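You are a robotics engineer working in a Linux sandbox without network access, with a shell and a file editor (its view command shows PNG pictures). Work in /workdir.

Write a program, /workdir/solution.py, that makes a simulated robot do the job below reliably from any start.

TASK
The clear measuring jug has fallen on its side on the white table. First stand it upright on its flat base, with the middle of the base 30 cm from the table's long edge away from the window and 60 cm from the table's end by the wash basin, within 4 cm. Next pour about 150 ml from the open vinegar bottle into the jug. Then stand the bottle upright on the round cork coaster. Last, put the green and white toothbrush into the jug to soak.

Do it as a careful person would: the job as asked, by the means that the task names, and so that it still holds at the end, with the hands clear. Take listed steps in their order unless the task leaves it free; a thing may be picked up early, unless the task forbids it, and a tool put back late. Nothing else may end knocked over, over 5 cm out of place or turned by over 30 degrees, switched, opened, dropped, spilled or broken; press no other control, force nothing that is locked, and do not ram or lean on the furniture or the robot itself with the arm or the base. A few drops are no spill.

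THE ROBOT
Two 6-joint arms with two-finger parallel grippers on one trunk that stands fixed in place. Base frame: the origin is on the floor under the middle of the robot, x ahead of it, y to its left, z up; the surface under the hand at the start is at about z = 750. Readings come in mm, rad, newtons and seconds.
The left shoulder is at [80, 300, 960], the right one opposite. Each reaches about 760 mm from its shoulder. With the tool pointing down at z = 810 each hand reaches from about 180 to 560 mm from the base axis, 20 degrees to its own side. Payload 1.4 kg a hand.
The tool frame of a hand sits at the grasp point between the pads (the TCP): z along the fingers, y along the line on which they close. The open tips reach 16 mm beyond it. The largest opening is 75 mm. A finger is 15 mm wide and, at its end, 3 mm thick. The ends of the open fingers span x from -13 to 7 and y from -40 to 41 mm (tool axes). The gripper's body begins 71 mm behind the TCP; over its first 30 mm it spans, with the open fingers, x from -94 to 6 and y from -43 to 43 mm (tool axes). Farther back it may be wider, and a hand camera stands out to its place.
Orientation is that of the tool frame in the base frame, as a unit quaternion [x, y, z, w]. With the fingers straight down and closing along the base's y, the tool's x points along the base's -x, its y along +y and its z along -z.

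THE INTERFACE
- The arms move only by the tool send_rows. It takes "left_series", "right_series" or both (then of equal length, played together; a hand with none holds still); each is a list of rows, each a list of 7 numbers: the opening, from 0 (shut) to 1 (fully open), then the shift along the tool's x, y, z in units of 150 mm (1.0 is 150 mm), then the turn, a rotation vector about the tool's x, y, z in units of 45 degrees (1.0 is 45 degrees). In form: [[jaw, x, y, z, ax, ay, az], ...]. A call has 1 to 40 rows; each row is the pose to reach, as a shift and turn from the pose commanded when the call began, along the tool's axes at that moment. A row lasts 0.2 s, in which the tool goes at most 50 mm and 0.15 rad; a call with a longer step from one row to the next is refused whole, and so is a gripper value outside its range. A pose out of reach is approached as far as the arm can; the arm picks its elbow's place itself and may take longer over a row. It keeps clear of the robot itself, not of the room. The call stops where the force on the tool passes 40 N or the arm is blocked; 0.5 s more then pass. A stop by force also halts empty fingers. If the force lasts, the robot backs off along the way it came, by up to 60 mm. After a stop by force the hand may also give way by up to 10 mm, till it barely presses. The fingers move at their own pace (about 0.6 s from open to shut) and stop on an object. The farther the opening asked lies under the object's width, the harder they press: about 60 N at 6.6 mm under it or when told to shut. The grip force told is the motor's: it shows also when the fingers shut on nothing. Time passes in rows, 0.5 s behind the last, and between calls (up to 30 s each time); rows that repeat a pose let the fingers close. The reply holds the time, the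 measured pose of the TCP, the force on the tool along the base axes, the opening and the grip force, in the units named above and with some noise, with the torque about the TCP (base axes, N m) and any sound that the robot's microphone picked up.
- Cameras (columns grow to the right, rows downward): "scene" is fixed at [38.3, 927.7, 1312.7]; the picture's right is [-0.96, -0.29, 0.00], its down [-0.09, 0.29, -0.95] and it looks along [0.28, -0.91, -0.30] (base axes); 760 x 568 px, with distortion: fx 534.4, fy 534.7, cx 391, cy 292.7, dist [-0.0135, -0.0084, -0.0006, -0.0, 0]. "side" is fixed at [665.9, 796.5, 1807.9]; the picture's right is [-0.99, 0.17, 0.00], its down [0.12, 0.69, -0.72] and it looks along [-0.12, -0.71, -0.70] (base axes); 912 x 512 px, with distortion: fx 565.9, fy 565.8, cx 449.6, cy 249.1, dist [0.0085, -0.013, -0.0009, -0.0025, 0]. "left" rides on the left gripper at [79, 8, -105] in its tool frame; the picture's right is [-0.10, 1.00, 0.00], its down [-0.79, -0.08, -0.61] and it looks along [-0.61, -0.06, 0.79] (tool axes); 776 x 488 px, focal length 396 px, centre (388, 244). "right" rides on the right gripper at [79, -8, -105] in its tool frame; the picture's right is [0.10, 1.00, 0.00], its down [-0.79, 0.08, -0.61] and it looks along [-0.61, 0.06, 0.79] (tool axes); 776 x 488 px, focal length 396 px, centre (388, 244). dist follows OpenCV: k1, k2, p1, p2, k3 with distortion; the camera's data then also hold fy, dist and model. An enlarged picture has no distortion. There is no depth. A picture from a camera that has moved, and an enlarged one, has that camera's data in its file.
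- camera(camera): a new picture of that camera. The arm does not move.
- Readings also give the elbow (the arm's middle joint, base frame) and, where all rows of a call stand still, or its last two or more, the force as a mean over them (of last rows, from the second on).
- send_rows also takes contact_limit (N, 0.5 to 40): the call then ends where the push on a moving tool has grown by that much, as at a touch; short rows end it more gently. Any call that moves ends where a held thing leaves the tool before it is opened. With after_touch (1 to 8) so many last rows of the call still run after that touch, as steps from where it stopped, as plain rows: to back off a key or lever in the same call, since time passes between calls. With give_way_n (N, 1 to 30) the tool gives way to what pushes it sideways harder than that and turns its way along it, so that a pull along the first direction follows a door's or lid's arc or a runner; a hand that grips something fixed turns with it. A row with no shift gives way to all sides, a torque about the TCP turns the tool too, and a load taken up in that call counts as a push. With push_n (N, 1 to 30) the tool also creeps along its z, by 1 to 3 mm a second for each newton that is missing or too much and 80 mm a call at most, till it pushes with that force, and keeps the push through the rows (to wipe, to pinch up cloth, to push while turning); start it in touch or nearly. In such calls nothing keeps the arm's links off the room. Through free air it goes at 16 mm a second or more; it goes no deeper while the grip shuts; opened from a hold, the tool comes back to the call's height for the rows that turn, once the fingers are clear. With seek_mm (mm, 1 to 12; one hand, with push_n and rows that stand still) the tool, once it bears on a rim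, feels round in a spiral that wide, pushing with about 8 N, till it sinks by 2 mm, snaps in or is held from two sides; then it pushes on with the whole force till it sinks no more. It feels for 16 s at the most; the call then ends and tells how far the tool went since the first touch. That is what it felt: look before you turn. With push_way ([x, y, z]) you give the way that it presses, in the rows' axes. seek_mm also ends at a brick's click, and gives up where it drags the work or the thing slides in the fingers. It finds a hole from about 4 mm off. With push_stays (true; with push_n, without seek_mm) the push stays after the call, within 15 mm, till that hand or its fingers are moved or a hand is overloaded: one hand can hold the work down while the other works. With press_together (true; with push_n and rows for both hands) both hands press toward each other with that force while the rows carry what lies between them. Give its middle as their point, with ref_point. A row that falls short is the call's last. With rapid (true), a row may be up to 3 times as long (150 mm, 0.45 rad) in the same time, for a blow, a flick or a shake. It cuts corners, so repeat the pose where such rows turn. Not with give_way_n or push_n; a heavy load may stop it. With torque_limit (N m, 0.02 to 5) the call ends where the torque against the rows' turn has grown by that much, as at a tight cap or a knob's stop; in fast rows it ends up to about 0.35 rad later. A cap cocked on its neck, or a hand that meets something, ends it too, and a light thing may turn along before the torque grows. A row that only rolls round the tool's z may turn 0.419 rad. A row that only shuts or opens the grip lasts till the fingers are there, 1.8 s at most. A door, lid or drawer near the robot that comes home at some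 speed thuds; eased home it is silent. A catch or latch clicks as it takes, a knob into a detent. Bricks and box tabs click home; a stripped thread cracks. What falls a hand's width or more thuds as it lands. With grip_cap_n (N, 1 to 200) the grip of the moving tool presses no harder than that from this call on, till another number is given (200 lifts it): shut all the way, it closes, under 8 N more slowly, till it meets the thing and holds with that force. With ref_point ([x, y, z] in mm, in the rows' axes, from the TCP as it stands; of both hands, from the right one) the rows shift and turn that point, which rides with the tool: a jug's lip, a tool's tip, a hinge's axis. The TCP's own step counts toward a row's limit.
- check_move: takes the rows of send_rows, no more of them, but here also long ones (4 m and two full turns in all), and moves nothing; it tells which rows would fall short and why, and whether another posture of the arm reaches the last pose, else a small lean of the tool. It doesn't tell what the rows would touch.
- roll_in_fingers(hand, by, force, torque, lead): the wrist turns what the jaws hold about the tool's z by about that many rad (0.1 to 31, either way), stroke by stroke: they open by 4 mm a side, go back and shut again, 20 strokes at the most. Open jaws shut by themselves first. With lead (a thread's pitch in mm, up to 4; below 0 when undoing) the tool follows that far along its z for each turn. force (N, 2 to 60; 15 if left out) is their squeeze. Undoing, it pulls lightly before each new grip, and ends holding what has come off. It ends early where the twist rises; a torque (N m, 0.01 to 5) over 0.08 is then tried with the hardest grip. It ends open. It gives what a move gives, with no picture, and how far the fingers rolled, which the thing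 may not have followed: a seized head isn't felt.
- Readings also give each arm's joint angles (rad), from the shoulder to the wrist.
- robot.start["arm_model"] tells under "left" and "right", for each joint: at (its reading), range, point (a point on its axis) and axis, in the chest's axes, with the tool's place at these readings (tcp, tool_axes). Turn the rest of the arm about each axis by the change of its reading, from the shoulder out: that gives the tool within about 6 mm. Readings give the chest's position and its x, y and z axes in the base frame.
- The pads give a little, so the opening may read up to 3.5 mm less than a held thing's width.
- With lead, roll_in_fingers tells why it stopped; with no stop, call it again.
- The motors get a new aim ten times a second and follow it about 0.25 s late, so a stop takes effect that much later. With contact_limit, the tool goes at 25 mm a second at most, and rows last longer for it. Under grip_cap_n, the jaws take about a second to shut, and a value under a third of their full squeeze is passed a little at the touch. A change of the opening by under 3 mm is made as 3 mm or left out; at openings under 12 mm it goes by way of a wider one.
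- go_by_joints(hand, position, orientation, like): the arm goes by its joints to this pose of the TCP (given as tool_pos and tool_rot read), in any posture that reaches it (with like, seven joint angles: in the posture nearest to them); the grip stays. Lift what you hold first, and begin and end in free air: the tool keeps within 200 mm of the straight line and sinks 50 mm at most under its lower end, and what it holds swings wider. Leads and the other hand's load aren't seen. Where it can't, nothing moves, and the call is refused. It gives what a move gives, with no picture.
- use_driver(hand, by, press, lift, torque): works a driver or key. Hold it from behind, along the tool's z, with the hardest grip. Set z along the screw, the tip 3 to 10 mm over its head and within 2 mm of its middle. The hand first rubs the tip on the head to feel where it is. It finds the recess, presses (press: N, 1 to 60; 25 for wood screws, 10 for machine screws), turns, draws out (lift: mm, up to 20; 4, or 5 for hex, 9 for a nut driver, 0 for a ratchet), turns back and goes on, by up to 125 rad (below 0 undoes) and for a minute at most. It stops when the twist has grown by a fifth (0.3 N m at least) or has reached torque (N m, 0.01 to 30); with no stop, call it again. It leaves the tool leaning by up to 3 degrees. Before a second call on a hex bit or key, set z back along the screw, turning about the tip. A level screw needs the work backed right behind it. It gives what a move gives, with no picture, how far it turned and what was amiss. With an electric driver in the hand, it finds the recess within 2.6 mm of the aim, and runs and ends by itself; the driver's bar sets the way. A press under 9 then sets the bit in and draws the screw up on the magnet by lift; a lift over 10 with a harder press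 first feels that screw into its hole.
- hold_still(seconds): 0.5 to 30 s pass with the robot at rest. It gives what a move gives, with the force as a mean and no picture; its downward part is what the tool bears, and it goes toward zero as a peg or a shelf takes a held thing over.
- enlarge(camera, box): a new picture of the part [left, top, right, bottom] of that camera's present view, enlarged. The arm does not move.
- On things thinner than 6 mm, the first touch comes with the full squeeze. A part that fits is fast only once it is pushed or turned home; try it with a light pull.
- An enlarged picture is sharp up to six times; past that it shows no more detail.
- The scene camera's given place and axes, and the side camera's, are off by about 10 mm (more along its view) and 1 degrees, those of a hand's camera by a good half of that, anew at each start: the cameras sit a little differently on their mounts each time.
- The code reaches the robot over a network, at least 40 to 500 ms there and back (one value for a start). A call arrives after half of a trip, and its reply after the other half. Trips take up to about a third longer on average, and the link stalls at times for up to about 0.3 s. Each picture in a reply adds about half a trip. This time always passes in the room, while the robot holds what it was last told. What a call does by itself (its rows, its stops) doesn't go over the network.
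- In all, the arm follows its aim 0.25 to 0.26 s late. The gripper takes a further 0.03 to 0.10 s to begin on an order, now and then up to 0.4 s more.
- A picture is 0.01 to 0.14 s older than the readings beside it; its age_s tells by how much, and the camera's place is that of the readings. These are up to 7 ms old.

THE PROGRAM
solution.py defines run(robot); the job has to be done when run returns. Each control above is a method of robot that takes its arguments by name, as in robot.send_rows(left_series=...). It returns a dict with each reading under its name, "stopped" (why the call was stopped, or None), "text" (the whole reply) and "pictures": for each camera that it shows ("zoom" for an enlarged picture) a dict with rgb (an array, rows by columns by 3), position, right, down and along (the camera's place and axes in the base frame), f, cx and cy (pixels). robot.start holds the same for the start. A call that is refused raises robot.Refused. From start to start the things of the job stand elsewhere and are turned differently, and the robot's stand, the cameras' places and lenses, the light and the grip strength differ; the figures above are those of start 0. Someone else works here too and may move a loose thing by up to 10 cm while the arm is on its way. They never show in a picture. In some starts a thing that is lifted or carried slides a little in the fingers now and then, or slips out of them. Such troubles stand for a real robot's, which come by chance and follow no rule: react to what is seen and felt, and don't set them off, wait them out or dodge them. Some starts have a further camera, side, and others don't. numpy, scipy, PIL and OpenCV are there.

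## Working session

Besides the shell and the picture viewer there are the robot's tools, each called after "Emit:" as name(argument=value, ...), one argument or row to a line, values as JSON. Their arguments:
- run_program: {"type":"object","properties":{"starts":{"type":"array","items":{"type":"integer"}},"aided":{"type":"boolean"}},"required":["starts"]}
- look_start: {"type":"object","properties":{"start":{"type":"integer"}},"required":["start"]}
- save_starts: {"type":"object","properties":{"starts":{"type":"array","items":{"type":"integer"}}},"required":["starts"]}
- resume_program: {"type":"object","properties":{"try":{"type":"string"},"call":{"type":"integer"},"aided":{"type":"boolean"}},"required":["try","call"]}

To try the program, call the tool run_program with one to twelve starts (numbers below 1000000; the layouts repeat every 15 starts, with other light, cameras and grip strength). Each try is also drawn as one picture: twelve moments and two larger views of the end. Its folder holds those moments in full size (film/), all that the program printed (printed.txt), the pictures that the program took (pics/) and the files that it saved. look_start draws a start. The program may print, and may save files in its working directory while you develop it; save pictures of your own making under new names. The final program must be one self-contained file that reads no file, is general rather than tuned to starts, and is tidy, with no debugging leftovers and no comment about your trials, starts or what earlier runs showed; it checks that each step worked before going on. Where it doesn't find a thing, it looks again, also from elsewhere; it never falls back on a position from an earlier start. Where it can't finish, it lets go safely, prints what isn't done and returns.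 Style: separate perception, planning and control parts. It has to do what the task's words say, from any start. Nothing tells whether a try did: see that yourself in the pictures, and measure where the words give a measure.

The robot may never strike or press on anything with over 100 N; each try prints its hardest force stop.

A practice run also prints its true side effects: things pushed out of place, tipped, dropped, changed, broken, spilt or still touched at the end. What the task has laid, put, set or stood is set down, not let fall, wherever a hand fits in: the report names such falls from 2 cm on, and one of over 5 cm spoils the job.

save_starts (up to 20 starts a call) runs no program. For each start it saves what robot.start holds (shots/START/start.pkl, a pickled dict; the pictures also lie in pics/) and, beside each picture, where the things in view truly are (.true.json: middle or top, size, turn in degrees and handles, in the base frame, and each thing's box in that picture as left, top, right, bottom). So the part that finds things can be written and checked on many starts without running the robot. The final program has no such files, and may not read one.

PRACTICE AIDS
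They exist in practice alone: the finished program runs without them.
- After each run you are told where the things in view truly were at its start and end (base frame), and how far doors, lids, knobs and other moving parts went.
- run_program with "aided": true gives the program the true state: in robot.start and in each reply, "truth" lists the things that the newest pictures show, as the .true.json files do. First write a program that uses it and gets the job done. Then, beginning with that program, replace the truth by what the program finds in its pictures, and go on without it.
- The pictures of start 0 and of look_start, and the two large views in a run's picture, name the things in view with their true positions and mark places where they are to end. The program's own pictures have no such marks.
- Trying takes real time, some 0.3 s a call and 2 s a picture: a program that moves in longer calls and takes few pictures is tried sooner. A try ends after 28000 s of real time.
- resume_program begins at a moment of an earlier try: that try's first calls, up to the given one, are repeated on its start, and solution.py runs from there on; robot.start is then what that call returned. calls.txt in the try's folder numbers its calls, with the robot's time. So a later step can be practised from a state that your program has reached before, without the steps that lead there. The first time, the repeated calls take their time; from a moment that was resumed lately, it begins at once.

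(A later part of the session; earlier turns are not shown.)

Emit:
run_program(
  starts=[4],
  aided=true,
)

```text
start 4: the program ran to its end; ended at 157 s after 60 calls; force stops 0; side effects: none; picture: runs/006_start4/film.png
truly, at the start (base frame, mm): measuring jug middle [423.0, -83.0, 798.0], turned -81.0 degrees; white table top [720.0, -40.0, 750.0], turned -90.0 degrees; vinegar bottle middle [446.0, 303.0, 866.0], turned -60.0 degrees; coaster middle [535.0, 468.0, 753.0], turned -92.0 degrees; old toothbrush middle [269.0, -183.0, 758.0], turned 80.0 degrees; spray bottle middle [515.0, -246.0, 885.0], turned -20.0 degrees; spray bottle trigger middle [480.0, -234.0, 975.0], turned to -0.0 degrees (shut 0.0, open 20.0); lid middle [330.0, 394.0, 759.0], turned -90.0 degrees; dispenser plug middle [670.0, -575.0, 930.0], turned 180.0 degrees; bar of soap middle [649.0, -20.0, 765.0], turned -90.0 degrees
truly, at the end (base frame, mm): measuring jug middle [423.0, -83.0, 798.0], turned -81.0 degrees; white table top [720.0, -40.0, 750.0], turned -90.0 degrees; vinegar bottle middle [446.0, 303.0, 866.0], turned -60.0 degrees; coaster middle [535.0, 468.0, 753.0], turned -92.0 degrees; old toothbrush middle [269.0, -183.0, 758.0], turned 80.0 degrees; spray bottle trigger middle [480.0, -234.0, 975.0], turned to -0.0 degrees (shut 0.0, open 20.0); spray bottle middle [515.0, -246.0, 885.0], turned -20.0 degrees
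truly, parts that move: spray bottle trigger turns from 0 (shut) to 20 (open) degrees: -0 at the start, -0 to -0 on the way, -0 at the end; blue cold water paddle turns from 0 (shut) to 20 (open) degrees: -0 at the start, -0 to -0 on the way, -0 at the end; red hot water paddle turns from 0 (shut) to 20 (open) degrees: -0 at the start, -0 to -0 on the way, -0 at the end
left (330, 150, 1200) [ 330.  151. 1199.] [ 0.95  0.13  1.58  1.39  2.26 -1.27]
left (420, 380, 1150) [ 423.  358. 1193.] [ 0.22  0.21  1.38  1.41  1.98 -1.57]
left (300, 560, 1150) [ 284.  553. 1189.] [-1.25 -0.    1.69  1.33  1.06  1.9 ]
left (470, 540, 1150) [ 432.  520. 1189.] [-0.84  0.34  1.26  1.31  1.17  1.96]
left (450, 230, 1170) [ 464.  267. 1182.] [-0.26  0.35  1.26  1.35  1.15  1.71]
left (330, 100, 1150) [ 314.   77. 1181.] [ 1.14  0.08  1.58  1.42  1.99 -1.63]
left (480, 20, 1150) [ 459.    8. 1219.] [ 0.89  0.6   0.8   1.35  1.99 -1.92]
left (250, 330, 1150) [ 256.  330. 1140.] [-0.2   0.11  1.39  1.43  1.56  0.13]
right (280, -200, 1180) [ 282. -200. 1178.] [-0.06  0.03  1.52  1.4   1.22  0.98]
right (420, -100, 1150) [ 384. -121. 1187.] [ 0.88  0.14  1.5   1.34  1.99 -1.72]
right (300, -50, 1150) [ 292.  -44. 1182.] [ 1.24  0.12  1.55  1.43  2.02 -1.61]
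right (450, -240, 1170) [ 456. -221. 1182.] [-0.15  0.33  1.27  1.42  1.18  1.78]
right (320, -330, 1150) [ 334. -264. 1196.] [-0.36 -0.26  1.76  1.42  1.32  1.86]
right (480, 30, 1150) [ 434.  -33. 1192.] [ 0.91  0.36  1.24  1.08  1.87 -1.86]
right (350, -420, 1150) [ 363. -421. 1152.] [-0.04  0.1   1.36  1.43  1.38 -1.37]
```

```bash
cd /workdir && ls && ls src dev runs && wc -l src/*.py && cat src/a_geometry.py
```

```text
dev
pics
runs
shots
solution.py
src
start0
view
dev:
ba0.py
ba1.py
ba2.py
ba3.py
ex1.py
ex2.py
ex3.py
ex4.py
ex_base.py
fitjug.py
jugcams.pkl
kin.py
mont.py
off.py
t1.py
t2.py

runs:
002_start5
003_start2
004_start11
005_start2
006_start4

src:
a_geometry.py
b_perception.py
c_planning.py
d_control.py
  190 src/a_geometry.py
  291 src/b_perception.py
  172 src/c_planning.py
  106 src/d_control.py
  759 total
"""Stand the measuring jug up, pour vinegar into it, put the bottle on the coaster, soak the toothbrush.

Lengths are in mm, angles in rad, poses are 4 x 4 matrices in the base frame.
The parts are: geometry and shapes, perception, planning, control, and the job itself.
"""
import itertools

import cv2
import numpy as np
from scipy.optimize import least_squares
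from scipy.spatial import cKDTree
from scipy.spatial.transform import Rotation

# ======================================================================================
# Geometry and shapes
# ======================================================================================

TABLE_Z = 750.0
UP = np.array([0.0, 0.0, 1.0])
SIDES = ("left", "right")
JOINTS = [0, 1, 3, 4, 5, 6]          # the third of the seven readings is a fixed joint
MAX_OPENING = 75.0


def unit(v):
    v = np.asarray(v, float)
    return v / (np.linalg.norm(v, axis=-1, keepdims=True) + 1e-12)


def turn(vector):
    """Rotation matrices of rotation vectors."""
    vector = np.asarray(vector, float)
    return Rotation.from_rotvec(vector.reshape(-1, 3)).as_matrix().reshape(vector.shape + (3,))


def turn_of(matrix):
    """Rotation vectors of rotation matrices or poses."""
    return Rotation.from_matrix(matrix[..., :3, :3].reshape(-1, 3, 3)).as_rotvec().reshape(matrix.shape[:-2] + (3,))


def about(axis, angle):
    """Rotation matrices about the x (0), y (1) or z (2) axis."""
    angle = np.asarray(angle, float)
    i, j = (axis + 1) % 3, (axis + 2) % 3
    R = np.zeros(angle.shape + (3, 3))
    R[..., axis, axis] = 1
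    R[..., i, i] = R[..., j, j] = np.cos(angle)
    R[..., j, i] = np.sin(angle)
    R[..., i, j] = -np.sin(angle)
    return R


def pose(R=np.eye(3), p=(0, 0, 0)):
    R, p = np.asarray(R, float), np.asarray(p, float)
    T = np.zeros(np.broadcast_shapes(R.shape[:-2], p.shape[:-1]) + (4, 4))
    T[..., :3, :3], T[..., :3, 3], T[..., 3, 3] = R, p, 1
    return T


def shift(p):
    return pose(p=p)


def inverse(T):
    R = np.swapaxes(T[..., :3, :3], -1, -2)
    return pose(R, -(R @ T[..., :3, 3:])[..., 0])


def apply(T, points):
    """Points (..., n, 3) moved by poses (..., 4, 4)."""
    return np.asarray(points, float) @ np.swapaxes(T[..., :3, :3], -1, -2) + T[..., None, :3, 3]


def tool_axes(z, y):
    """The tool's orientation with the fingers along z, closing along y."""
    z, y = np.broadcast_arrays(unit(z), unit(y))
    return np.stack([np.cross(y, z), y, z], -1)


def heading(angle):
    angle = np.asarray(angle, float)
    return np.stack([np.cos(angle), np.sin(angle), np.zeros_like(angle)], -1)


def between(A, B, count):
    """Poses on the straight way from A to B, both included."""
    s = np.linspace(0, 1, count)[:, None]
    R = A[:3, :3] @ turn(s * turn_of(inverse(A) @ B))
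    return pose(R, A[:3, 3] + s * (B[:3, 3] - A[:3, 3]))


def circle(radius, z, count=24):
    return heading(np.linspace(0, 2 * np.pi, count, endpoint=False)) * radius + [0, 0, z]


def lathe(heights, radii, step):
    """Points about one step apart on a surface of revolution."""
    levels = np.linspace(heights[0], heights[-1], int((heights[-1] - heights[0]) / step) + 2)
    rings = [(np.interp(z, heights, radii), z) for z in levels]
    return np.vstack([circle(r, z, max(4, int(2 * np.pi * r / step) + 1)) for r, z in rings])


class Jug:
    """Frame: origin in the middle of the base, z toward the mouth, x toward the handle."""
    HEIGHT, BASE_RADIUS, RIM_RADIUS, WALL, FLOOR, SPOUT = 145.0, 50.0, 60.0, 1.8, 3.0, 12.0
    TAPER = (RIM_RADIUS - BASE_RADIUS) / HEIGHT
    HANDLE = np.array([[58, 0, 129], [78, 0, 130], [91, 0, 126], [96, 0, 112], [93, 0, 70], [90, 0, 28.0]])
    HANDLE_HALF = np.array([4.5, 9.0, 4.5])

    @classmethod
    def radius(cls, z):
        return cls.BASE_RADIUS + cls.TAPER * z

    @classmethod
    def points(cls, step=8.0):
        body = lathe([0, cls.HEIGHT], [cls.BASE_RADIUS, cls.RIM_RADIUS], step)
        bar = np.vstack([np.linspace(a, b, int(np.linalg.norm(b - a) / step) + 2)
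                         for a, b in zip(cls.HANDLE[:-1], cls.HANDLE[1:])])
        side = [0, cls.HANDLE_HALF[1], 0]
        return np.vstack([body, bar + side, bar - side, [[-cls.RIM_RADIUS - cls.SPOUT, 0, cls.HEIGHT]]])


class Bottle:
    """Frame: origin in the middle of the base, z toward the mouth."""
    HEIGHTS, RADII = [0, 135, 150, 198, 233], [33, 33, 30, 14.5, 14.5]
    HEIGHT, RADIUS, RING_Z, RING_RADIUS, LABEL = 233.0, 33.0, 212.0, 16.0, (28.0, 128.0)

    @classmethod
    def points(cls, step=8.0):
        return lathe(cls.HEIGHTS, cls.RADII, step)


class Brush:
    """Frame: origin in the middle of its length on the line of its handle, x toward the head."""
    HALF, GREEN = 95.0, (-77.0, -13.0)

    @classmethod
    def points(cls, step=8.0):
        return lathe([-cls.HALF, cls.HALF], [5, 5], step)[:, [2, 0, 1]]


class Kinematics:
    """One arm: a yaw, three pitch joints, a wrist yaw and a roll."""

    def __init__(self, model, chest):
        q = np.array(model["at"])[JOINTS]
        point, axis = np.array(model["point"])[JOINTS] + chest, np.array(model["axis"])[JOINTS]
        self.low, self.high = np.array(model["range"])[JOINTS].T
        self.sign = np.sign(axis[0, 2])
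        self.base = np.array([point[0, 0], point[0, 1], point[1, 2]])
        forearm = point[3] - point[2]
        wrist = point[4] + axis[4] * ((point[5] - point[4]) @ axis[4])
        self.bend = np.arctan2(np.hypot(*forearm[:2]), forearm[2]) - q[1] - q[2]
        self.links = [np.linalg.norm(v) for v in (point[1] - self.base, point[2] - point[1], forearm, wrist - point[3])]
        self.tip = np.array(model["tool_axes"]) @ (np.array(model["tcp"]) + chest - wrist)

    def chain(self, q):
        """The shoulder, elbow, forearm's end and wrist (..., 4, 3), the wrist link's axes, and the tool's pose."""
        q = np.asarray(q, float)
        yaw, pitch = self.sign * q[..., 0], q[..., 1] + q[..., 2] + q[..., 3]
        slope = np.stack([np.full_like(yaw, np.pi / 2), q[..., 1], q[..., 1] + q[..., 2] + self.bend, pitch], -1)
        steps = np.sin(slope)[..., None] * heading(yaw)[..., None, :] + np.cos(slope)[..., None] * UP
        points = self.base + np.cumsum(steps * np.array(self.links)[:, None], axis=-2)
        link = about(2, yaw) @ about(1, pitch)
        R = link @ about(0, self.sign * (q[..., 4] - np.pi / 2)) @ about(2, self.sign * q[..., 5])
        return points, link, pose(R, points[..., 3, :] + R @ self.tip)

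    def forward(self, q):
        return self.chain(q)[2]

    def inverse(self, T):
        """Joint angles for tool poses, and how far they stay from any limit (below 0: out of reach)."""
        shoulder, upper, fore, last = self.links
        wrist = T[..., :3, 3] - T[..., :3, :3] @ self.tip - self.base
        yaw = np.arctan2(wrist[..., 1], wrist[..., 0])
        R = about(2, -yaw) @ T[..., :3, :3]
        pitch = np.mod(np.arctan2(R[..., 0, 2], R[..., 2, 2]) + np.pi / 2, 2 * np.pi) - np.pi / 2
        out = np.hypot(wrist[..., 0], wrist[..., 1]) - shoulder - last * np.sin(pitch)
        high = wrist[..., 2] - last * np.cos(pitch)
        elbow = np.arccos(np.clip((out ** 2 + high ** 2 - upper ** 2 - fore ** 2) / (2 * upper * fore), -1, 1))
        lift = np.arctan2(out, high) - np.arctan2(fore * np.sin(elbow), upper + fore * np.cos(elbow))
        q = np.stack([self.sign * yaw, lift, elbow - self.bend, pitch - lift - elbow + self.bend,
                      np.pi / 2 - self.sign * np.arcsin(np.clip(R[..., 1, 2], -1, 1)),
                      self.sign * np.arctan2(R[..., 1, 0], R[..., 1, 1])], -1)
        return q, self.slack(q)

    def slack(self, q):
        return np.minimum(np.minimum(q - self.low, self.high - q).min(-1), q[..., 2] + self.bend - 0.3)
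```

```bash
cd /workdir && cat src/b_perception.py
```

```text
# ======================================================================================
# Perception: pictures, and where the cameras and hands truly are
# ======================================================================================

FINGERTIP = np.array([2.0, 39.0, 11.0])          # outermost point of an open finger, as its camera sees it


def blur(image, sigma):
    return cv2.GaussianBlur(image, (0, 0), sigma)


def lookup(image, uv):
    """Values of an image at pixels (..., 2); zero outside it."""
    count = uv.size // 2
    flat = np.zeros((-(-count // 4096) * 4096, 2), np.float32)
    flat[:count] = uv.reshape(-1, 2)
    values = cv2.remap(image, flat.reshape(-1, 4096, 2), None, cv2.INTER_LINEAR)
    return values.reshape(len(flat), -1)[:count].reshape(uv.shape[:-1] + image.shape[2:])


class View:
    """A picture of a hand's camera, with the arm's state when it was taken."""

    def __init__(self, picture, side, q, opening, load, whole=None):
        self.rgb = picture["rgb"]
        self.f, self.centre = picture["f"], np.array([picture["cx"], picture["cy"]]) - 0.5
        self.side, self.q, self.opening, self.load = side, q, opening, load
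        self.whole = whole                    # the view that this one is an enlarged part of
        self.own_pose = self.expected = None
        self.mask = np.ones(self.rgb.shape[:2], np.uint8)
        self.cache = {}

    @property
    def pose(self):
        return (self.whole or self).own_pose

    @property
    def position(self):
        return self.pose[:3, 3]

    def local(self, points):
        return self.centre + self.f * points[..., :2] / np.maximum(points[..., 2:], 1.0)

    def project(self, points):
        return self.local((np.asarray(points, float) - self.position) @ self.pose[:3, :3])

    def rays(self, uv):
        """Directions through pixels, in the camera's axes."""
        xy = (np.asarray(uv, float) - self.centre) / self.f
        return np.concatenate([xy, np.ones(xy.shape[:-1] + (1,))], -1)

    def sees(self, points):
        return lookup(self.mask, self.project(points)) > 0

    def hide(self, points, margin):
        """Take the outline of points, given in the camera's axes, out of the usable picture."""
        points = points[points[:, 2] > 15]
        if len(points) >= 3:
            hull = cv2.convexHull(np.clip(self.local(points), -2e4, 2e4).astype(np.int32))
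            cv2.fillConvexPoly(self.mask, hull, 0)
            cv2.polylines(self.mask, [hull], True, 0, max(1, int(2 * margin * self.f)))

    def derived(self, name, make):
        if name not in self.cache:
            self.cache[name] = make()
        return self.cache[name]

    @property
    def grey(self):
        return self.derived("grey", lambda: np.log(self.rgb.astype(np.float32).mean(2) + 4))


def hand_outlines(opening):
    """Convex pieces of a hand that its camera can see, in the tool frame."""
    gap = opening / 2
    pieces = [np.array(list(itertools.product((-96, 8), (-gap - 24, gap + 24), (-90, -64))), float)]
    for s in (-1, 1):
        tip = [(x, s * (gap + y), 14) for x in (-9, 7) for y in (0, 4)]
        pieces.append(np.array(tip + [(x, s * (gap + y), -66) for x in (-96, 8) for y in (0, 24)], float))
    return pieces


def find_fingertips(views):
    """Pixels of the two open fingertips, from pictures with differing backgrounds; None if they are unclear."""
    image = blur(np.max([v.grey - np.median(v.grey[:200]) for v in views], axis=0), 1.0)
    rows, columns = image.shape
    level = cv2.threshold(np.clip(image * 80 + 200, 0, 255).astype(np.uint8), 0, 1, cv2.THRESH_OTSU)[0]
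    labels = cv2.connectedComponents((image * 80 + 200 < level).astype(np.uint8))[1]
    tips = []
    for left, right in ((int(0.2 * columns), columns // 2), (columns // 2, int(0.8 * columns))):
        part = labels[:, left:right]
        counts = np.bincount(part[int(0.55 * rows):int(0.8 * rows)].ravel(), minlength=2)
        v, u = np.nonzero(part == 1 + np.argmax(counts[1:]))
        if len(v) < 2000 or not 0.25 * rows < v.min() < 0.6 * rows:
            return None
        tips.append([left + u[v <= v.min() + 3].mean(), v.min()])
    return np.array(tips)


class TableTexture:
    """The faint mottle of the table top in one view, laid out on a grid over the table."""
    STEP, PATCH = 2.0, 44
    ORIGIN = np.array([40.0, -800.0])
    GRID = np.stack(np.meshgrid(np.arange(40, 1040, STEP), np.arange(-800, 900, STEP), [TABLE_Z], indexing="ij"), -1)[:, :, 0]

    def __init__(self, view):
        self.pose = view.pose.copy()
        smooth = blur(view.grey, 2.0)
        steep = np.hypot(cv2.Sobel(smooth, cv2.CV_32F, 1, 0), cv2.Sobel(smooth, cv2.CV_32F, 0, 1)) / 8
        plain = cv2.erode(((steep < 0.009) & (view.mask > 0)).astype(np.uint8), np.ones((5, 5)))
        uv = view.project(self.GRID)
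        near = np.linalg.norm(self.GRID - view.position, axis=-1) < min(750, 4 * (view.position[2] - TABLE_Z))
        self.valid = valid = ((lookup(plain.astype(np.float32), uv) > 0.99) & near).astype(np.float32)
        image = lookup(blur(view.grey, max(0.7, 0.6 * view.f / (view.position[2] - TABLE_Z))), uv)
        for _ in range(2):
            image = (image - blur(image * valid, 4) / (blur(valid, 4) + 1e-6)) * valid
        self.image = np.clip(blur(image, 0.9) / (blur(valid, 0.9) + 1e-6) * valid, -0.008, 0.008)

    def match(self, other, reach, most=36):
        """Pairs of table points (n, 2, 3) that show the same spot here and in the other view."""
        size, wide = self.PATCH, int(reach / self.STEP)
        shared = cv2.blur(self.valid * other.valid, (size, size), anchor=(0, 0))
        corners = np.argwhere(shared[wide:-wide - size:20, wide:-wide - size:20] > 0.55) * 20 + wide
        pairs = []
        for i, j in corners[np.unique(np.linspace(0, len(corners) - 1, min(most, len(corners))).astype(int))]:
            here = np.s_[i:i + size, j:j + size]
            score = cv2.matchTemplate(other.image[i - wide:i + size + wide, j - wide:j + size + wide],
                                      self.image[here], cv2.TM_CCORR)
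            a, b = np.unravel_index(score.argmax(), score.shape)
            there = np.s_[i + a - wide:i + a - wide + size, j + b - wide:j + b - wide + size]
            energy = np.sqrt((self.image[here] ** 2).sum() * (other.image[there] ** 2).sum())
            if min(a, b) < 1 or max(a, b) >= 2 * wide or score[a, b] < 0.22 * energy:
                continue
            fine = [0.5 * (s[0] - s[2]) / (s[0] - 2 * s[1] + s[2] - 1e-12) for s in (score[a - 1:a + 2, b], score[a, b - 1:b + 2])]
            weight = (self.valid[here] * other.valid[there])[..., None] + 1e-6
            point = (self.GRID[here] * weight).sum((0, 1)) / weight.sum()
            pairs.append([point, point + self.STEP * np.array([a - wide + fine[0], b - wide + fine[1], 0])])
        if len(pairs) < 5:
            return None
        pairs = np.array(pairs)
        model, good = cv2.estimateAffine2D(pairs[:, 0, :2].copy(), pairs[:, 1, :2].copy(), ransacReprojThreshold=2.0)
        if model is None or good.sum() < max(5, 0.35 * len(pairs)) or np.abs(model[:, :2] - np.eye(2)).max() > 0.15:
            return None
        return pairs[good.ravel() > 0]


def gravity_torques(kinematics, q, load):
    """Rough torques (N m) of the arm's own weight and a load (kg, at the TCP) about its joints."""
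    def energy(q):
        points, link, T = kinematics.chain(q)
        hand = T[..., 2, 3] + T[..., 2, :3] @ [-39, 0, -106]
        return points[..., 2] @ [0.5, 1.35, 0.75, 0.4] + 0.7 * hand + load * T[..., 2, 3]
    return np.stack([energy(q - 1e-3 * e) - energy(q + 1e-3 * e) for e in np.eye(6)], -1) * 9.81e-3 / 2e-3


class Calibration:
    """Fits the joints' offsets, sag and play and the cameras' mounts to what the pictures have in common."""
    # per arm: joint offsets (6), sag per N m (6), play (6), mount turn (3) and shift (3), base shift (3)
    MEAN = np.r_[0, 0, 0, 0.03, 0, 0, np.zeros(21)]
    SPREAD = np.r_[0.015, 0.015, 0.015, 0.04, 0.02, 0.02, 1e-6, 0.001, 0.002, 0.01, 0.01, 0.01,
                   1e-6, 0.003, 1e-6, 0.01, 0.01, 0.005, [0.008] * 3, [4.0] * 3, [2.0] * 3]
    VIEW_SPREAD = np.r_[[0.006] * 3, [1.6] * 3]

    def __init__(self, kinematics, mounts):
        self.kinematics, self.mounts = kinematics, mounts
        self.parameters = {side: self.MEAN.copy() for side in SIDES}
        self.views, self.errors, self.matches, self.fingertips = [], [], {}, {}

    def joint_error(self, side, q, load=0.0, p=None):
        p = self.parameters[side] if p is None else p
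        torque = gravity_torques(self.kinematics[side], q, load)
        return p[:6] + p[6:12] * torque + p[12:18] * np.tanh(torque / [1, 0.8, 0.8, 0.08, 0.06, 0.015])

    def tool(self, side, q, load=0.0, p=None):
        """The tool's true pose at these joint readings."""
        p = self.parameters[side] if p is None else p
        return shift(p[24:27]) @ self.kinematics[side].forward(q + self.joint_error(side, q, load, p))

    def readings(self, side, T, load=0.0):
        """The joint readings at which the tool truly has these poses."""
        q = self.kinematics[side].inverse(shift(-self.parameters[side][24:27]) @ T)[0]
        return q - self.joint_error(side, q - self.parameters[side][:6], load)

    def mount(self, side, p=None):
        p = self.parameters[side] if p is None else p
        return self.mounts[side] @ pose(turn(p[18:21]), p[21:24])

    def place(self, view, error=np.zeros(6)):
        view.expected = self.tool(view.side, view.q, view.load) @ self.mount(view.side)
        view.own_pose = pose(turn(error[:3]) @ view.expected[:3, :3], view.expected[:3, 3] + error[3:])

    def add(self, view):
        self.place(view)
        self.views.append(view)
        self.errors.append(np.zeros(6))

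    def texture(self, i):
        view = self.views[i]
        old = view.cache.get("texture")
        if old is None or np.abs((old.pose - view.pose) * [400, 400, 400, 1]).max() > 1.5:
            view.cache["texture"] = TableTexture(view)
        return view.cache["texture"]

    def connect(self, i, reach, partners=4):
        """Match one view with those that it overlaps most, of both arms. Returns how many matched."""
        mine = self.texture(i)
        overlap = np.array([(mine.valid[::4, ::4] * v.cache["texture"].valid[::4, ::4]).sum()
                            if j != i and "texture" in v.cache else 0 for j, v in enumerate(self.views)])
        order = [j for j in np.argsort(-overlap) if overlap[j] > 250]
        across = [j for j in order if self.views[j].side != self.views[i].side][:1]
        found = 0
        for j in dict.fromkeys(across + order[:2 * partners]):
            theirs = self.texture(j)
            pairs = mine.match(theirs, reach)
            if pairs is not None:
                self.matches.pop((j, i), None)
                self.matches[i, j] = (apply(inverse(mine.pose), pairs[:, 0]), apply(inverse(theirs.pose), pairs[:, 1]))
                found += 1
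            if found >= partners:
                break
        return found

    def register(self, reaches=(60, 30, 8)):
        """Match all views with each other, ever more narrowly, and fit."""
        for reach in reaches:
            self.matches = {}
            for i in range(len(self.views)):
                self.texture(i)
            for i in range(len(self.views)):
                self.connect(i, reach)
            self.solve()

    def solve(self, rounds=6):
        """Gauss-Newton on the arms' parameters and each view's own error, in units of their spreads."""
        size, count = len(self.MEAN), len(self.views)
        for step in range(rounds):
            x = np.concatenate([(self.parameters[s] - self.MEAN) / self.SPREAD for s in SIDES] +
                               [e / self.VIEW_SPREAD for e in self.errors])
            H, g = np.eye(len(x)), x.copy()
            moves = self.pose_derivatives()
            for (i, j), rays in self.matches.items():
                (a, da), (b, db) = (self.table_points(self.views[k], r) for k, r in zip((i, j), rays))
                noise = 0.8 * np.sqrt(max(1, len(a) / 8))
                weight = 1 / (noise ** 2 * (1 + ((a - b) ** 2).sum(1) / (1.5 + 60 / 4 ** step) ** 2))
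                J = np.concatenate([da, -db], -1)
                chain = np.vstack([moves[i], moves[j]])
                used = np.nonzero(chain.any(0))[0]
                chain = chain[:, used]
                H[np.ix_(used, used)] += chain.T @ np.einsum("n,nki,nkj->ij", weight, J, J) @ chain
                g[used] += chain.T @ np.einsum("n,nki,nk->i", weight, J, a - b)
            for side, (view, tips) in self.fingertips.items():
                def miss(p):
                    local = apply(inverse(self.mount(side, p)), FINGERTIP * [[1, -1, 1], [1, 1, 1]])
                    return (view.local(local) - tips).ravel() / 1.5
                p, part = self.parameters[side], np.arange(size) + size * SIDES.index(side)
                J = np.stack([(miss(p + 0.01 * d) - miss(p)) / 0.01 for d in np.diag(self.SPREAD)], -1)
                H[np.ix_(part, part)] += J.T @ J
                g[part] += J.T @ miss(p)
            x = x - np.linalg.solve(H, g)
            for k, side in enumerate(SIDES):
                self.parameters[side] = self.MEAN + self.SPREAD * x[k * size:(k + 1) * size]
            self.errors = list(x[2 * size:].reshape(count, 6) * self.VIEW_SPREAD)
            for view, error in zip(self.views, self.errors):
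                self.place(view, error)

    def pose_derivatives(self):
        """How each view's camera turns and shifts with each unknown: (views, 6, unknowns)."""
        size, count = len(self.MEAN), len(self.views)
        moves = np.zeros((count, 6, 2 * size + 6 * count))
        for i in range(count):
            moves[i, :, 2 * size + 6 * i:2 * size + 6 * i + 6] = np.diag(self.VIEW_SPREAD)
        for k, side in enumerate(SIDES):
            which = [i for i, v in enumerate(self.views) if v.side == side]
            if not which:
                continue
            q, load = (np.array([getattr(self.views[i], name) for i in which]) for name in ("q", "load"))
            steps = self.parameters[side] + np.vstack([np.zeros(size), 0.01 * np.diag(self.SPREAD)])
            now, *changed = [self.tool(side, q, load, p) @ self.mount(side, p) for p in steps]
            for n, T in enumerate(changed):
                moves[which, :, k * size + n] = np.c_[turn_of(T @ inverse(now)), T[:, :3, 3] - now[:, :3, 3]] / 0.01
        return moves

    @staticmethod
    def table_points(view, rays):
        """Where rays meet the table (n, 2), and how that changes as the camera turns and shifts (n, 2, 6)."""
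        d = rays @ view.pose[:3, :3].T
        d = d * (TABLE_Z - view.position[2]) / d[:, 2:]
        onto = np.eye(3)[:2] - d[:, :2, None] / d[:, 2:, None] * UP
        return view.position[:2] + d[:, :2], np.concatenate([np.cross(d[:, None], onto), onto], -1)
```

```bash
cd /workdir && cat src/c_planning.py src/d_control.py dev/ex4.py dev/off.py
```

```text
# ======================================================================================
# Planning
# ======================================================================================

STAND = np.array([[-110, -470, 790], [150, 470, 857.0]])       # the plate that carries the arms
MAST = np.array([[-40, 0, 850], [-40, 0, 1700.0]])
JOINT_SLACK = 0.07


def hand_spheres(side, opening):
    """Spheres (x, y, z, radius) that cover a hand, in its tool frame; the fingers come first."""
    levels = [(11, 3, (2, -4)), (0, 4, (2, -9)), (-14, 5, (1, -10, -20)), (-28, 7, (0, -16, -32)),
              (-43, 9, (-2, -20, -37, -54)), (-58, 11, (-4, -24, -44, -64, -84))]
    fingers = [(x, s * (opening / 2 + r), z, r) for s in (-1, 1) for z, r, xs in levels for x in xs]
    plate = [(x, y, -77, 15) for x in (-82, -63, -44, -25, -6) for y in (-31, -10, 10, 31)]
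    motors = [(-44, 0, z, 34) for z in (-105, -135, -165, -180)] + [(-83, 0, -97, 16)]
    y = 8 if side == "left" else -8
    camera = [(x, y, -120, 10) for x in (0, 18, 36, 54)] + [(80, y, -119, 21)]
    return np.array(fingers + plate + motors + camera, float)


FINGER_SPHERES = 38


def arm_spheres(kinematics, hand, q):
    """Centres (..., n, 3) and radii of spheres over the hand, the wrist and the two long links."""
    points, link, T = kinematics.chain(q)
    shoulder, elbow, end, wrist = np.moveaxis(points, -2, 0)
    links = [(wrist - 70 * link[..., 0], 46), (wrist + 40 * link[..., 0], 30), (end, 46)]
    links += [(elbow + s * (end - elbow), 44) for s in (0.8, 0.6, 0.4, 0.2)] + [(elbow, 56)]
    links += [(shoulder + s * (elbow - shoulder), 40) for s in (0.8, 0.6, 0.4, 0.2)]
    centres = np.concatenate([apply(T, hand[:, :3]), np.stack([c for c, _ in links], -2)], -2)
    return centres, np.r_[hand[:, 3], [r for _, r in links]]


def segment_distance(points, a, b):
    a, b = a[..., None, :], b[..., None, :]
    s = np.clip(((points - a) * (b - a)).sum(-1) / ((b - a) ** 2).sum(-1), 0, 1)
    return np.linalg.norm(points - a - s[..., None] * (b - a), axis=-1)


class Space:
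    """The free space of one arm, with what it holds, among the things on the table and the other arm."""

    def __init__(self, arm, other, clouds, limits, opening=MAX_OPENING, load=None):
        self.kinematics, self.limits = arm.kinematics, limits
        self.hand = hand_spheres(arm.side, opening)
        self.own = len(self.hand)
        if load is not None:
            self.hand = np.vstack([self.hand, np.c_[load, np.zeros(len(load))]])
        self.tree = cKDTree(np.vstack(list(clouds) + [[[0, 0, -1000]]]))
        centres, radii = arm_spheres(other.kinematics, hand_spheres(other.side, MAX_OPENING), other.q)
        column = other.kinematics.base + [[10, 0, 0], [0, 0, -60]]
        directions = unit([v for v in itertools.product((-1, 0, 1), repeat=3) if any(v)])
        skin = np.vstack([centres, column])[:, None] + np.r_[radii, 55, 55][:, None, None] * directions
        self.other = cKDTree(skin.reshape(-1, 3))

    def clearance(self, q, low=0.0, enough=60.0):
        """The least gap to anything, up to enough; the table counts as lower by low for fingers and load."""
        q = np.asarray(q, float)
        centres, radii = arm_spheres(self.kinematics, self.hand, q)
        held = len(self.hand)
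        height = centres[..., 2] - TABLE_Z
        height[..., :FINGER_SPHERES] += low
        height[..., self.own:held] += low
        gap = np.minimum(height, (self.limits[:, 3] - centres @ self.limits[:, :3].T).min(-1))
        outside = np.maximum(STAND[0] - centres, centres - STAND[1])
        gap = np.minimum(gap, np.linalg.norm(np.maximum(outside, 0), axis=-1))
        gap = np.minimum(gap, segment_distance(centres, *MAST) - 45)
        for tree, extra in ((self.tree, 0), (self.other, 15)):
            gap = np.minimum(gap, tree.query(centres, distance_upper_bound=enough + 75)[0] - extra)
        gap = (gap - radii).min(-1)

        shoulder, elbow, end, _ = np.moveaxis(self.kinematics.chain(q)[0], -2, 0)
        base = self.kinematics.base
        near, size = centres[..., :held + 3, :], radii[:held + 3]
        own = np.minimum(segment_distance(near, base + [10, 0, 0], base - [0, 0, 100]) - 48,
                         segment_distance(near, shoulder, elbow) - 30) - size
        front = np.r_[:FINGER_SPHERES, self.own - 5:held]
        fore = segment_distance(centres[..., front, :], elbow, end) - 30 - radii[front]
        return np.minimum(np.minimum(gap, enough), np.minimum(own.min(-1), fore.min(-1)) + 10)

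    def solve(self, T):
        """Joint angles for tool poses, and whether they are within easy reach."""
        q, slack = self.kinematics.inverse(T)
        return q, slack > JOINT_SLACK

    def levelled(self, q, up):
        """Postures near q in which the tool's direction up is plumb."""
        T = self.kinematics.forward(q)
        now = T[..., :3, :3] @ up
        T[..., :3, :3] = turn(unit(np.cross(now, UP)) * np.arccos(np.clip(now[..., 2:], -1, 1))) @ T[..., :3, :3]
        return self.kinematics.inverse(T)

    def leg(self, a, b, up=None):
        """Postures from a to b, or None where they leave the arm's reach."""
        q = np.linspace(a, b, int(np.abs(b - a).max() / 0.04) + 3)
        if up is None:
            return q
        q, slack = self.levelled(q, up)
        least = min(JOINT_SLACK / 2, slack[0], slack[-1])
        return q if slack.min() >= least and np.abs(np.diff(q, axis=0)).max() < 0.2 else None

    def is_free(self, q, ends, margin):
        """Whether postures keep the margin; near the ends (posture, gap) that gap is enough."""
        if q is None:
            return False
        need = np.min([np.minimum(margin, gap - 2 + 20 * np.abs(q - end).max(-1)) for end, gap in ends], axis=0)
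        return all((self.clearance(q[part], enough=margin + 1) >= need[part]).all()
                   for part in (slice(3, None, 6), slice(None)) if len(q[part]))

    def route(self, start, goal, up=None, margin=25.0, tries=500):
        """A free path of postures, by a tree grown from both ends and then cut short; None if there is none."""
        ends = [(q, max(float(self.clearance(q)), -5.0)) for q in (start, goal)]

        def free(a, b):
            return self.is_free(self.leg(a, b, up), ends, margin)

        corners = [start, goal] if free(start, goal) else self.search(start, goal, up, margin, tries, free)
        if corners is None:
            return None
        path, i = [], 0
        while i < len(corners) - 1:
            j = next(j for j in range(len(corners) - 1, i, -1) if j == i + 1 or free(corners[i], corners[j]))
            path.append(self.leg(corners[i], corners[j], up))
            i = j
        return np.vstack(path)

    def search(self, start, goal, up, margin, tries, free):
        rng = np.random.default_rng(0)
        count = 12 * tries
        spread = np.linspace(0.15, 0.9, count)[:, None]
        via = start + rng.uniform(0, 1, (count, 1)) * (goal - start) + spread * rng.normal(size=(count, 6))
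        slack = self.kinematics.slack(via)
        if up is not None:
            via, slack = self.levelled(via, up)
        via = via[slack > JOINT_SLACK][:3 * tries]
        via = via[self.clearance(via) > margin + 5][:tries]
        length = np.linalg.norm(via - start, axis=1) + np.linalg.norm(via - goal, axis=1)
        trees = [[[start]], [[goal]]]
        for q in via[np.argsort(length)]:
            ways = []
            for tree in trees:
                nearest = sorted(tree, key=lambda way: np.linalg.norm(way[-1] - q))[:2]
                options = [tree[0]] + [way for way in nearest if way is not tree[0]]
                way = next((way for way in options if free(way[-1], q)), None)
                if way is not None:
                    tree.append(way + [q])
                    ways.append(tree[-1])
            if len(ways) == 2:
                return ways[0] + ways[1][-2::-1]
        return None


def viewing_postures(space, mount, target, eye, roam=25.0, roll=None, count=4000, margin=35.0):
    """Postures, best first, whose camera stands near the eye and has the target above the fingers."""
    rng = np.random.default_rng(1)
    offset = rng.normal(size=(count, 3)) * np.linspace(0, 3 * roam, count)[:, None]
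    aim = np.c_[rng.normal(0, 0.12, count), rng.normal(-0.25, 0.07, count), np.ones(count)]
    along = unit(target - eye - offset)
    spin = rng.normal(size=(count, 3))
    seen = tool_axes(along, np.cross(along, spin))
    own = tool_axes(aim, np.cross(aim, [1, 0, 0]))
    q, ok = space.solve(pose(seen @ np.swapaxes(own, 1, 2), eye + offset) @ inverse(mount))
    cost = np.linalg.norm(offset, axis=1) / roam + 4 * np.linalg.norm(aim[:, :2] - [0, -0.25], axis=1)
    cost += 3 * np.maximum(0, np.abs(q[:, 4] - np.pi / 2) - 1.0)
    if roll is not None:
        cost += 1.5 * np.abs(space.kinematics.sign * q[:, 5] - roll)
    q = q[ok][np.argsort(cost[ok])][:300]
    return q[space.clearance(q) > margin] if len(q) else q


# ======================================================================================
# Control
# ======================================================================================

class Trouble(Exception):
    """A step did not go as planned."""


class Arm:
    """Moves one arm along true tool poses. The calibration turns them into what the motors must read."""

    def __init__(self, robot, side, calibration):
        self.robot, self.side, self.calibration = robot, side, calibration
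        self.kinematics = calibration.kinematics[side]
        self.grip, self.load = 1.0, 0.0
        self.trim = np.zeros(6)               # what the command must lead the soft joints by
        self.read(robot.start)
        self.command = self.kinematics.forward(self.reading)

    def read(self, reply):
        self.reply = reply
        measured = pose(Rotation.from_quat(reply[self.side + "_tool_rot"]).as_matrix(), reply[self.side + "_tool_pos"])
        self.measured = measured
        self.reading = np.array(reply[self.side + "_joint angles"])[JOINTS]
        self.opening = reply[self.side + "_width"]

    @property
    def pose(self):
        return self.calibration.tool(self.side, self.reading, self.load)

    @property
    def q(self):
        return self.kinematics.inverse(self.pose)[0]

    def send(self, commands, **options):
        """Send commanded poses as rows. Returns why the arm stopped, or None."""
        for first in range(0, len(commands), 40):
            part = commands[first:first + 40]
            steps = inverse(self.command) @ part
            rows = np.c_[np.full(len(part), self.grip), steps[:, :3, 3] / 150, turn_of(steps) / (np.pi / 4)]
            self.read(self.robot.send_rows(**{self.side + "_series": rows.tolist()}, **options))
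            self.command = part[-1]
            stopped = self.reply["stopped"] or next((str(v) for k, v in self.reply.items() if "out of reach" in k), None)
            if stopped:
                self.command, self.trim = self.measured, np.zeros(6)
                return stopped
        return None

    def follow(self, poses, speed=1.0, trim=None, **options):
        """Go through true tool poses, starting and ending gently; the trim changes to the given one on the way."""
        trim = self.trim if trim is None else trim
        goal = self.calibration.readings(self.side, np.asarray(poses), self.load)
        start = self.kinematics.inverse(self.command)[0]
        fade = np.linspace(1, 0, len(goal))[:, None]
        q = goal + trim + fade * (start - goal[0] - trim)
        q = np.clip(q, self.kinematics.low + 0.005, self.kinematics.high - 0.005)
        T = self.kinematics.forward(q)
        effort = np.maximum(np.linalg.norm(np.diff(T[:, :3, 3], axis=0), axis=1) / 28,
                            np.linalg.norm(turn_of(inverse(T[:-1]) @ T[1:]), axis=1) / 0.085)
        done = np.r_[0, np.cumsum(np.maximum(effort, np.abs(np.diff(q, axis=0)).max(1) / 0.1) + 1e-6)]
        s = np.linspace(0, 1, int(done[-1] / speed) + 3)[1:]
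        at = done[-1] * s * s * (3 - 2 * s)
        self.trim = trim
        return self.send(self.kinematics.forward(np.stack([np.interp(at, done, c) for c in q.T], -1)), **options)

    def travel(self, path, speed=1.0):
        stopped = self.follow(self.kinematics.forward(path), speed, trim=self.trim if self.load else np.zeros(6))
        if stopped:
            raise Trouble(f"the {self.side} arm was stopped on its way: {stopped}")

    def slide(self, goal, speed=0.5, **options):
        """A straight move to a true tool pose."""
        now = self.calibration.tool(self.side, self.kinematics.inverse(self.command)[0] - self.trim, self.load)
        return self.follow(between(now, goal, 12), speed, **options)

    def settle(self, goal, within=1.2, rounds=4):
        """Lead the command until the joints have brought the tool to this true pose."""
        for _ in range(rounds):
            miss = inverse(goal) @ self.pose
            if max(np.linalg.norm(miss[:3, 3]), 100 * np.linalg.norm(turn_of(miss))) < within:
                return
            wanted = self.calibration.readings(self.side, goal, self.load)
            self.trim = np.clip(self.trim + 0.9 * (wanted - self.reading), -0.15, 0.15)
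            q = np.clip(wanted + self.trim, self.kinematics.low + 0.005, self.kinematics.high - 0.005)
            self.send(between(self.command, self.kinematics.forward(q), 4)[[1, 2, 3, 3]])

    def set_grip(self, opening, rows=4, **options):
        self.grip = float(np.clip(opening / MAX_OPENING, 0, 1))
        self.send(np.repeat(self.command[None], rows, 0), **options)

    def wait(self, seconds):
        self.read(self.robot.hold_still(seconds=seconds))


def make_calibration(start):
    chest = np.array(start["chest position"])
    kinematics = {side: Kinematics(start["arm_model"][side], chest) for side in SIDES}
    mounts = {}
    for side in SIDES:
        picture = start["pictures"][side]
        axes = Rotation.from_matrix(np.stack([picture[k] for k in ("right", "down", "along")], -1)).as_matrix()
        tool = pose(Rotation.from_quat(start[side + "_tool_rot"]).as_matrix(), start[side + "_tool_pos"])
        mounts[side] = inverse(tool) @ pose(axes, picture["position"])
    return Calibration(kinematics, mounts)


import pickle
def run(robot):
    cal=make_calibration(robot.start)
    arms={s:Arm(robot,s,cal) for s in SIDES}
    T={t['name']:t for t in robot.start['truth']}
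    log=[]
    for a in arms.values():
        a.set_grip(0,3)
        a.slide(shift([-40,0,12])@a.pose,0.6)
        a.slide(shift([0,0,105])@a.pose,0.8)
        a.grip=1.0
        a.travel(np.linspace(a.q,[0,-0.3,1.3,1.3,1.57,0],20))
    slab=np.array(list(itertools.product(np.arange(200,900,25),np.arange(-700,700,25),[1020])),float)
    lim=np.array([[1,0,0,680.],[0,-1,0,500]])
    SURVEY={'left':[((330,150,1200),(450,200),0),((420,380,1150),(420,360),1.6),((300,560,1150),(300,560),-1.6),((470,540,1150),(480,560),-1.6),((450,230,1170),(440,230),-1.6),((330,100,1150),(330,80),1.6),((480,20,1150),(470,-20),1.6),((250,330,1150),(480,400),0)],
            'right':[((280,-200,1180),(470,-180),0),((420,-100,1150),(420,-110),-1.6),((300,-50,1150),(300,-50),-1.6),((450,-240,1170),(440,-230),1.6),((320,-330,1150),(330,-340),1.6),((480,30,1150),(470,50),-1.6),((350,-420,1150),(420,-200),-1.0)]}
    for s,a in arms.items():
        b=arms['left' if s=='right' else 'right']
        for eye,t,roll in SURVEY[s]:
            sp=Space(a,b,[slab],lim)
            Q=viewing_postures(sp,cal.mount(s),np.r_[t,750.],np.array(eye,float),roll=roll,margin=20)
            if not len(Q): print('none',s,eye); continue
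            path=sp.route(a.q,Q[0],margin=15)
            if path is None: print('no path',s,eye); continue
            a.travel(path); a.wait(0.5)
            p=robot.camera(camera=s)['pictures'][s]
            print(s,eye,np.round(p['position']),np.round(a.reading,2))
            log.append(dict(side=s,q=a.reading,opening=a.opening,pic=p,load=0.0))
        sp=Space(a,b,[slab],lim); a.travel(sp.route(a.q,np.array([0,-0.3,1.3,1.3,1.57,0]),margin=15))
    pickle.dump(dict(log=log,start=robot.start),open('log.pkl','wb'))
import sys,json,glob,pickle,types,time
src=''.join(open(f).read() for f in sorted(glob.glob('/workdir/src/[a-e]_*.py')))
exec(compile(src,'sol','exec'),globals())
np.set_printoptions(precision=2,suppress=True,linewidth=200)
def layout(s):
    T={}
    for f in glob.glob(f'/workdir/shots/{s}/pics/*.true.json'):
        for t in json.load(open(f))['things']: T[t['name']]=t
    return T
def true_jug(t):
    c=np.array(t['centre'],float); h=np.array(t['handles'][0],float)-c
    tilt=np.radians(t['tilt']); yaw=np.radians(t['yaw'])
    if t['tilt']<20: return pose(about(2,yaw),c-14.5*heading(yaw)-72.5*UP)
    a=heading(yaw-np.pi/2)*np.sin(tilt)+UP*np.cos(tilt); x=unit(h-a*(h@a))
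    return pose(np.c_[x,np.cross(a,x),a],c-14.5*x-72.5*a)
def true_spray(t):
    b=lathe([0,130,200,235],[1,1,.35,.35],8) if 0 else None
    body=lathe([0,130,200,235],[45,45,16,16],6)*[1,.65,1]
    head=np.array(list(itertools.product(np.arange(-60,45,8),(-12,12),np.arange(200,272,8))))
    return apply(pose(about(2,np.radians(t['yaw'])),[t['centre'][0],t['centre'][1],750]),np.vstack([body+[8,0,0],head+[4,0,0]]))
```

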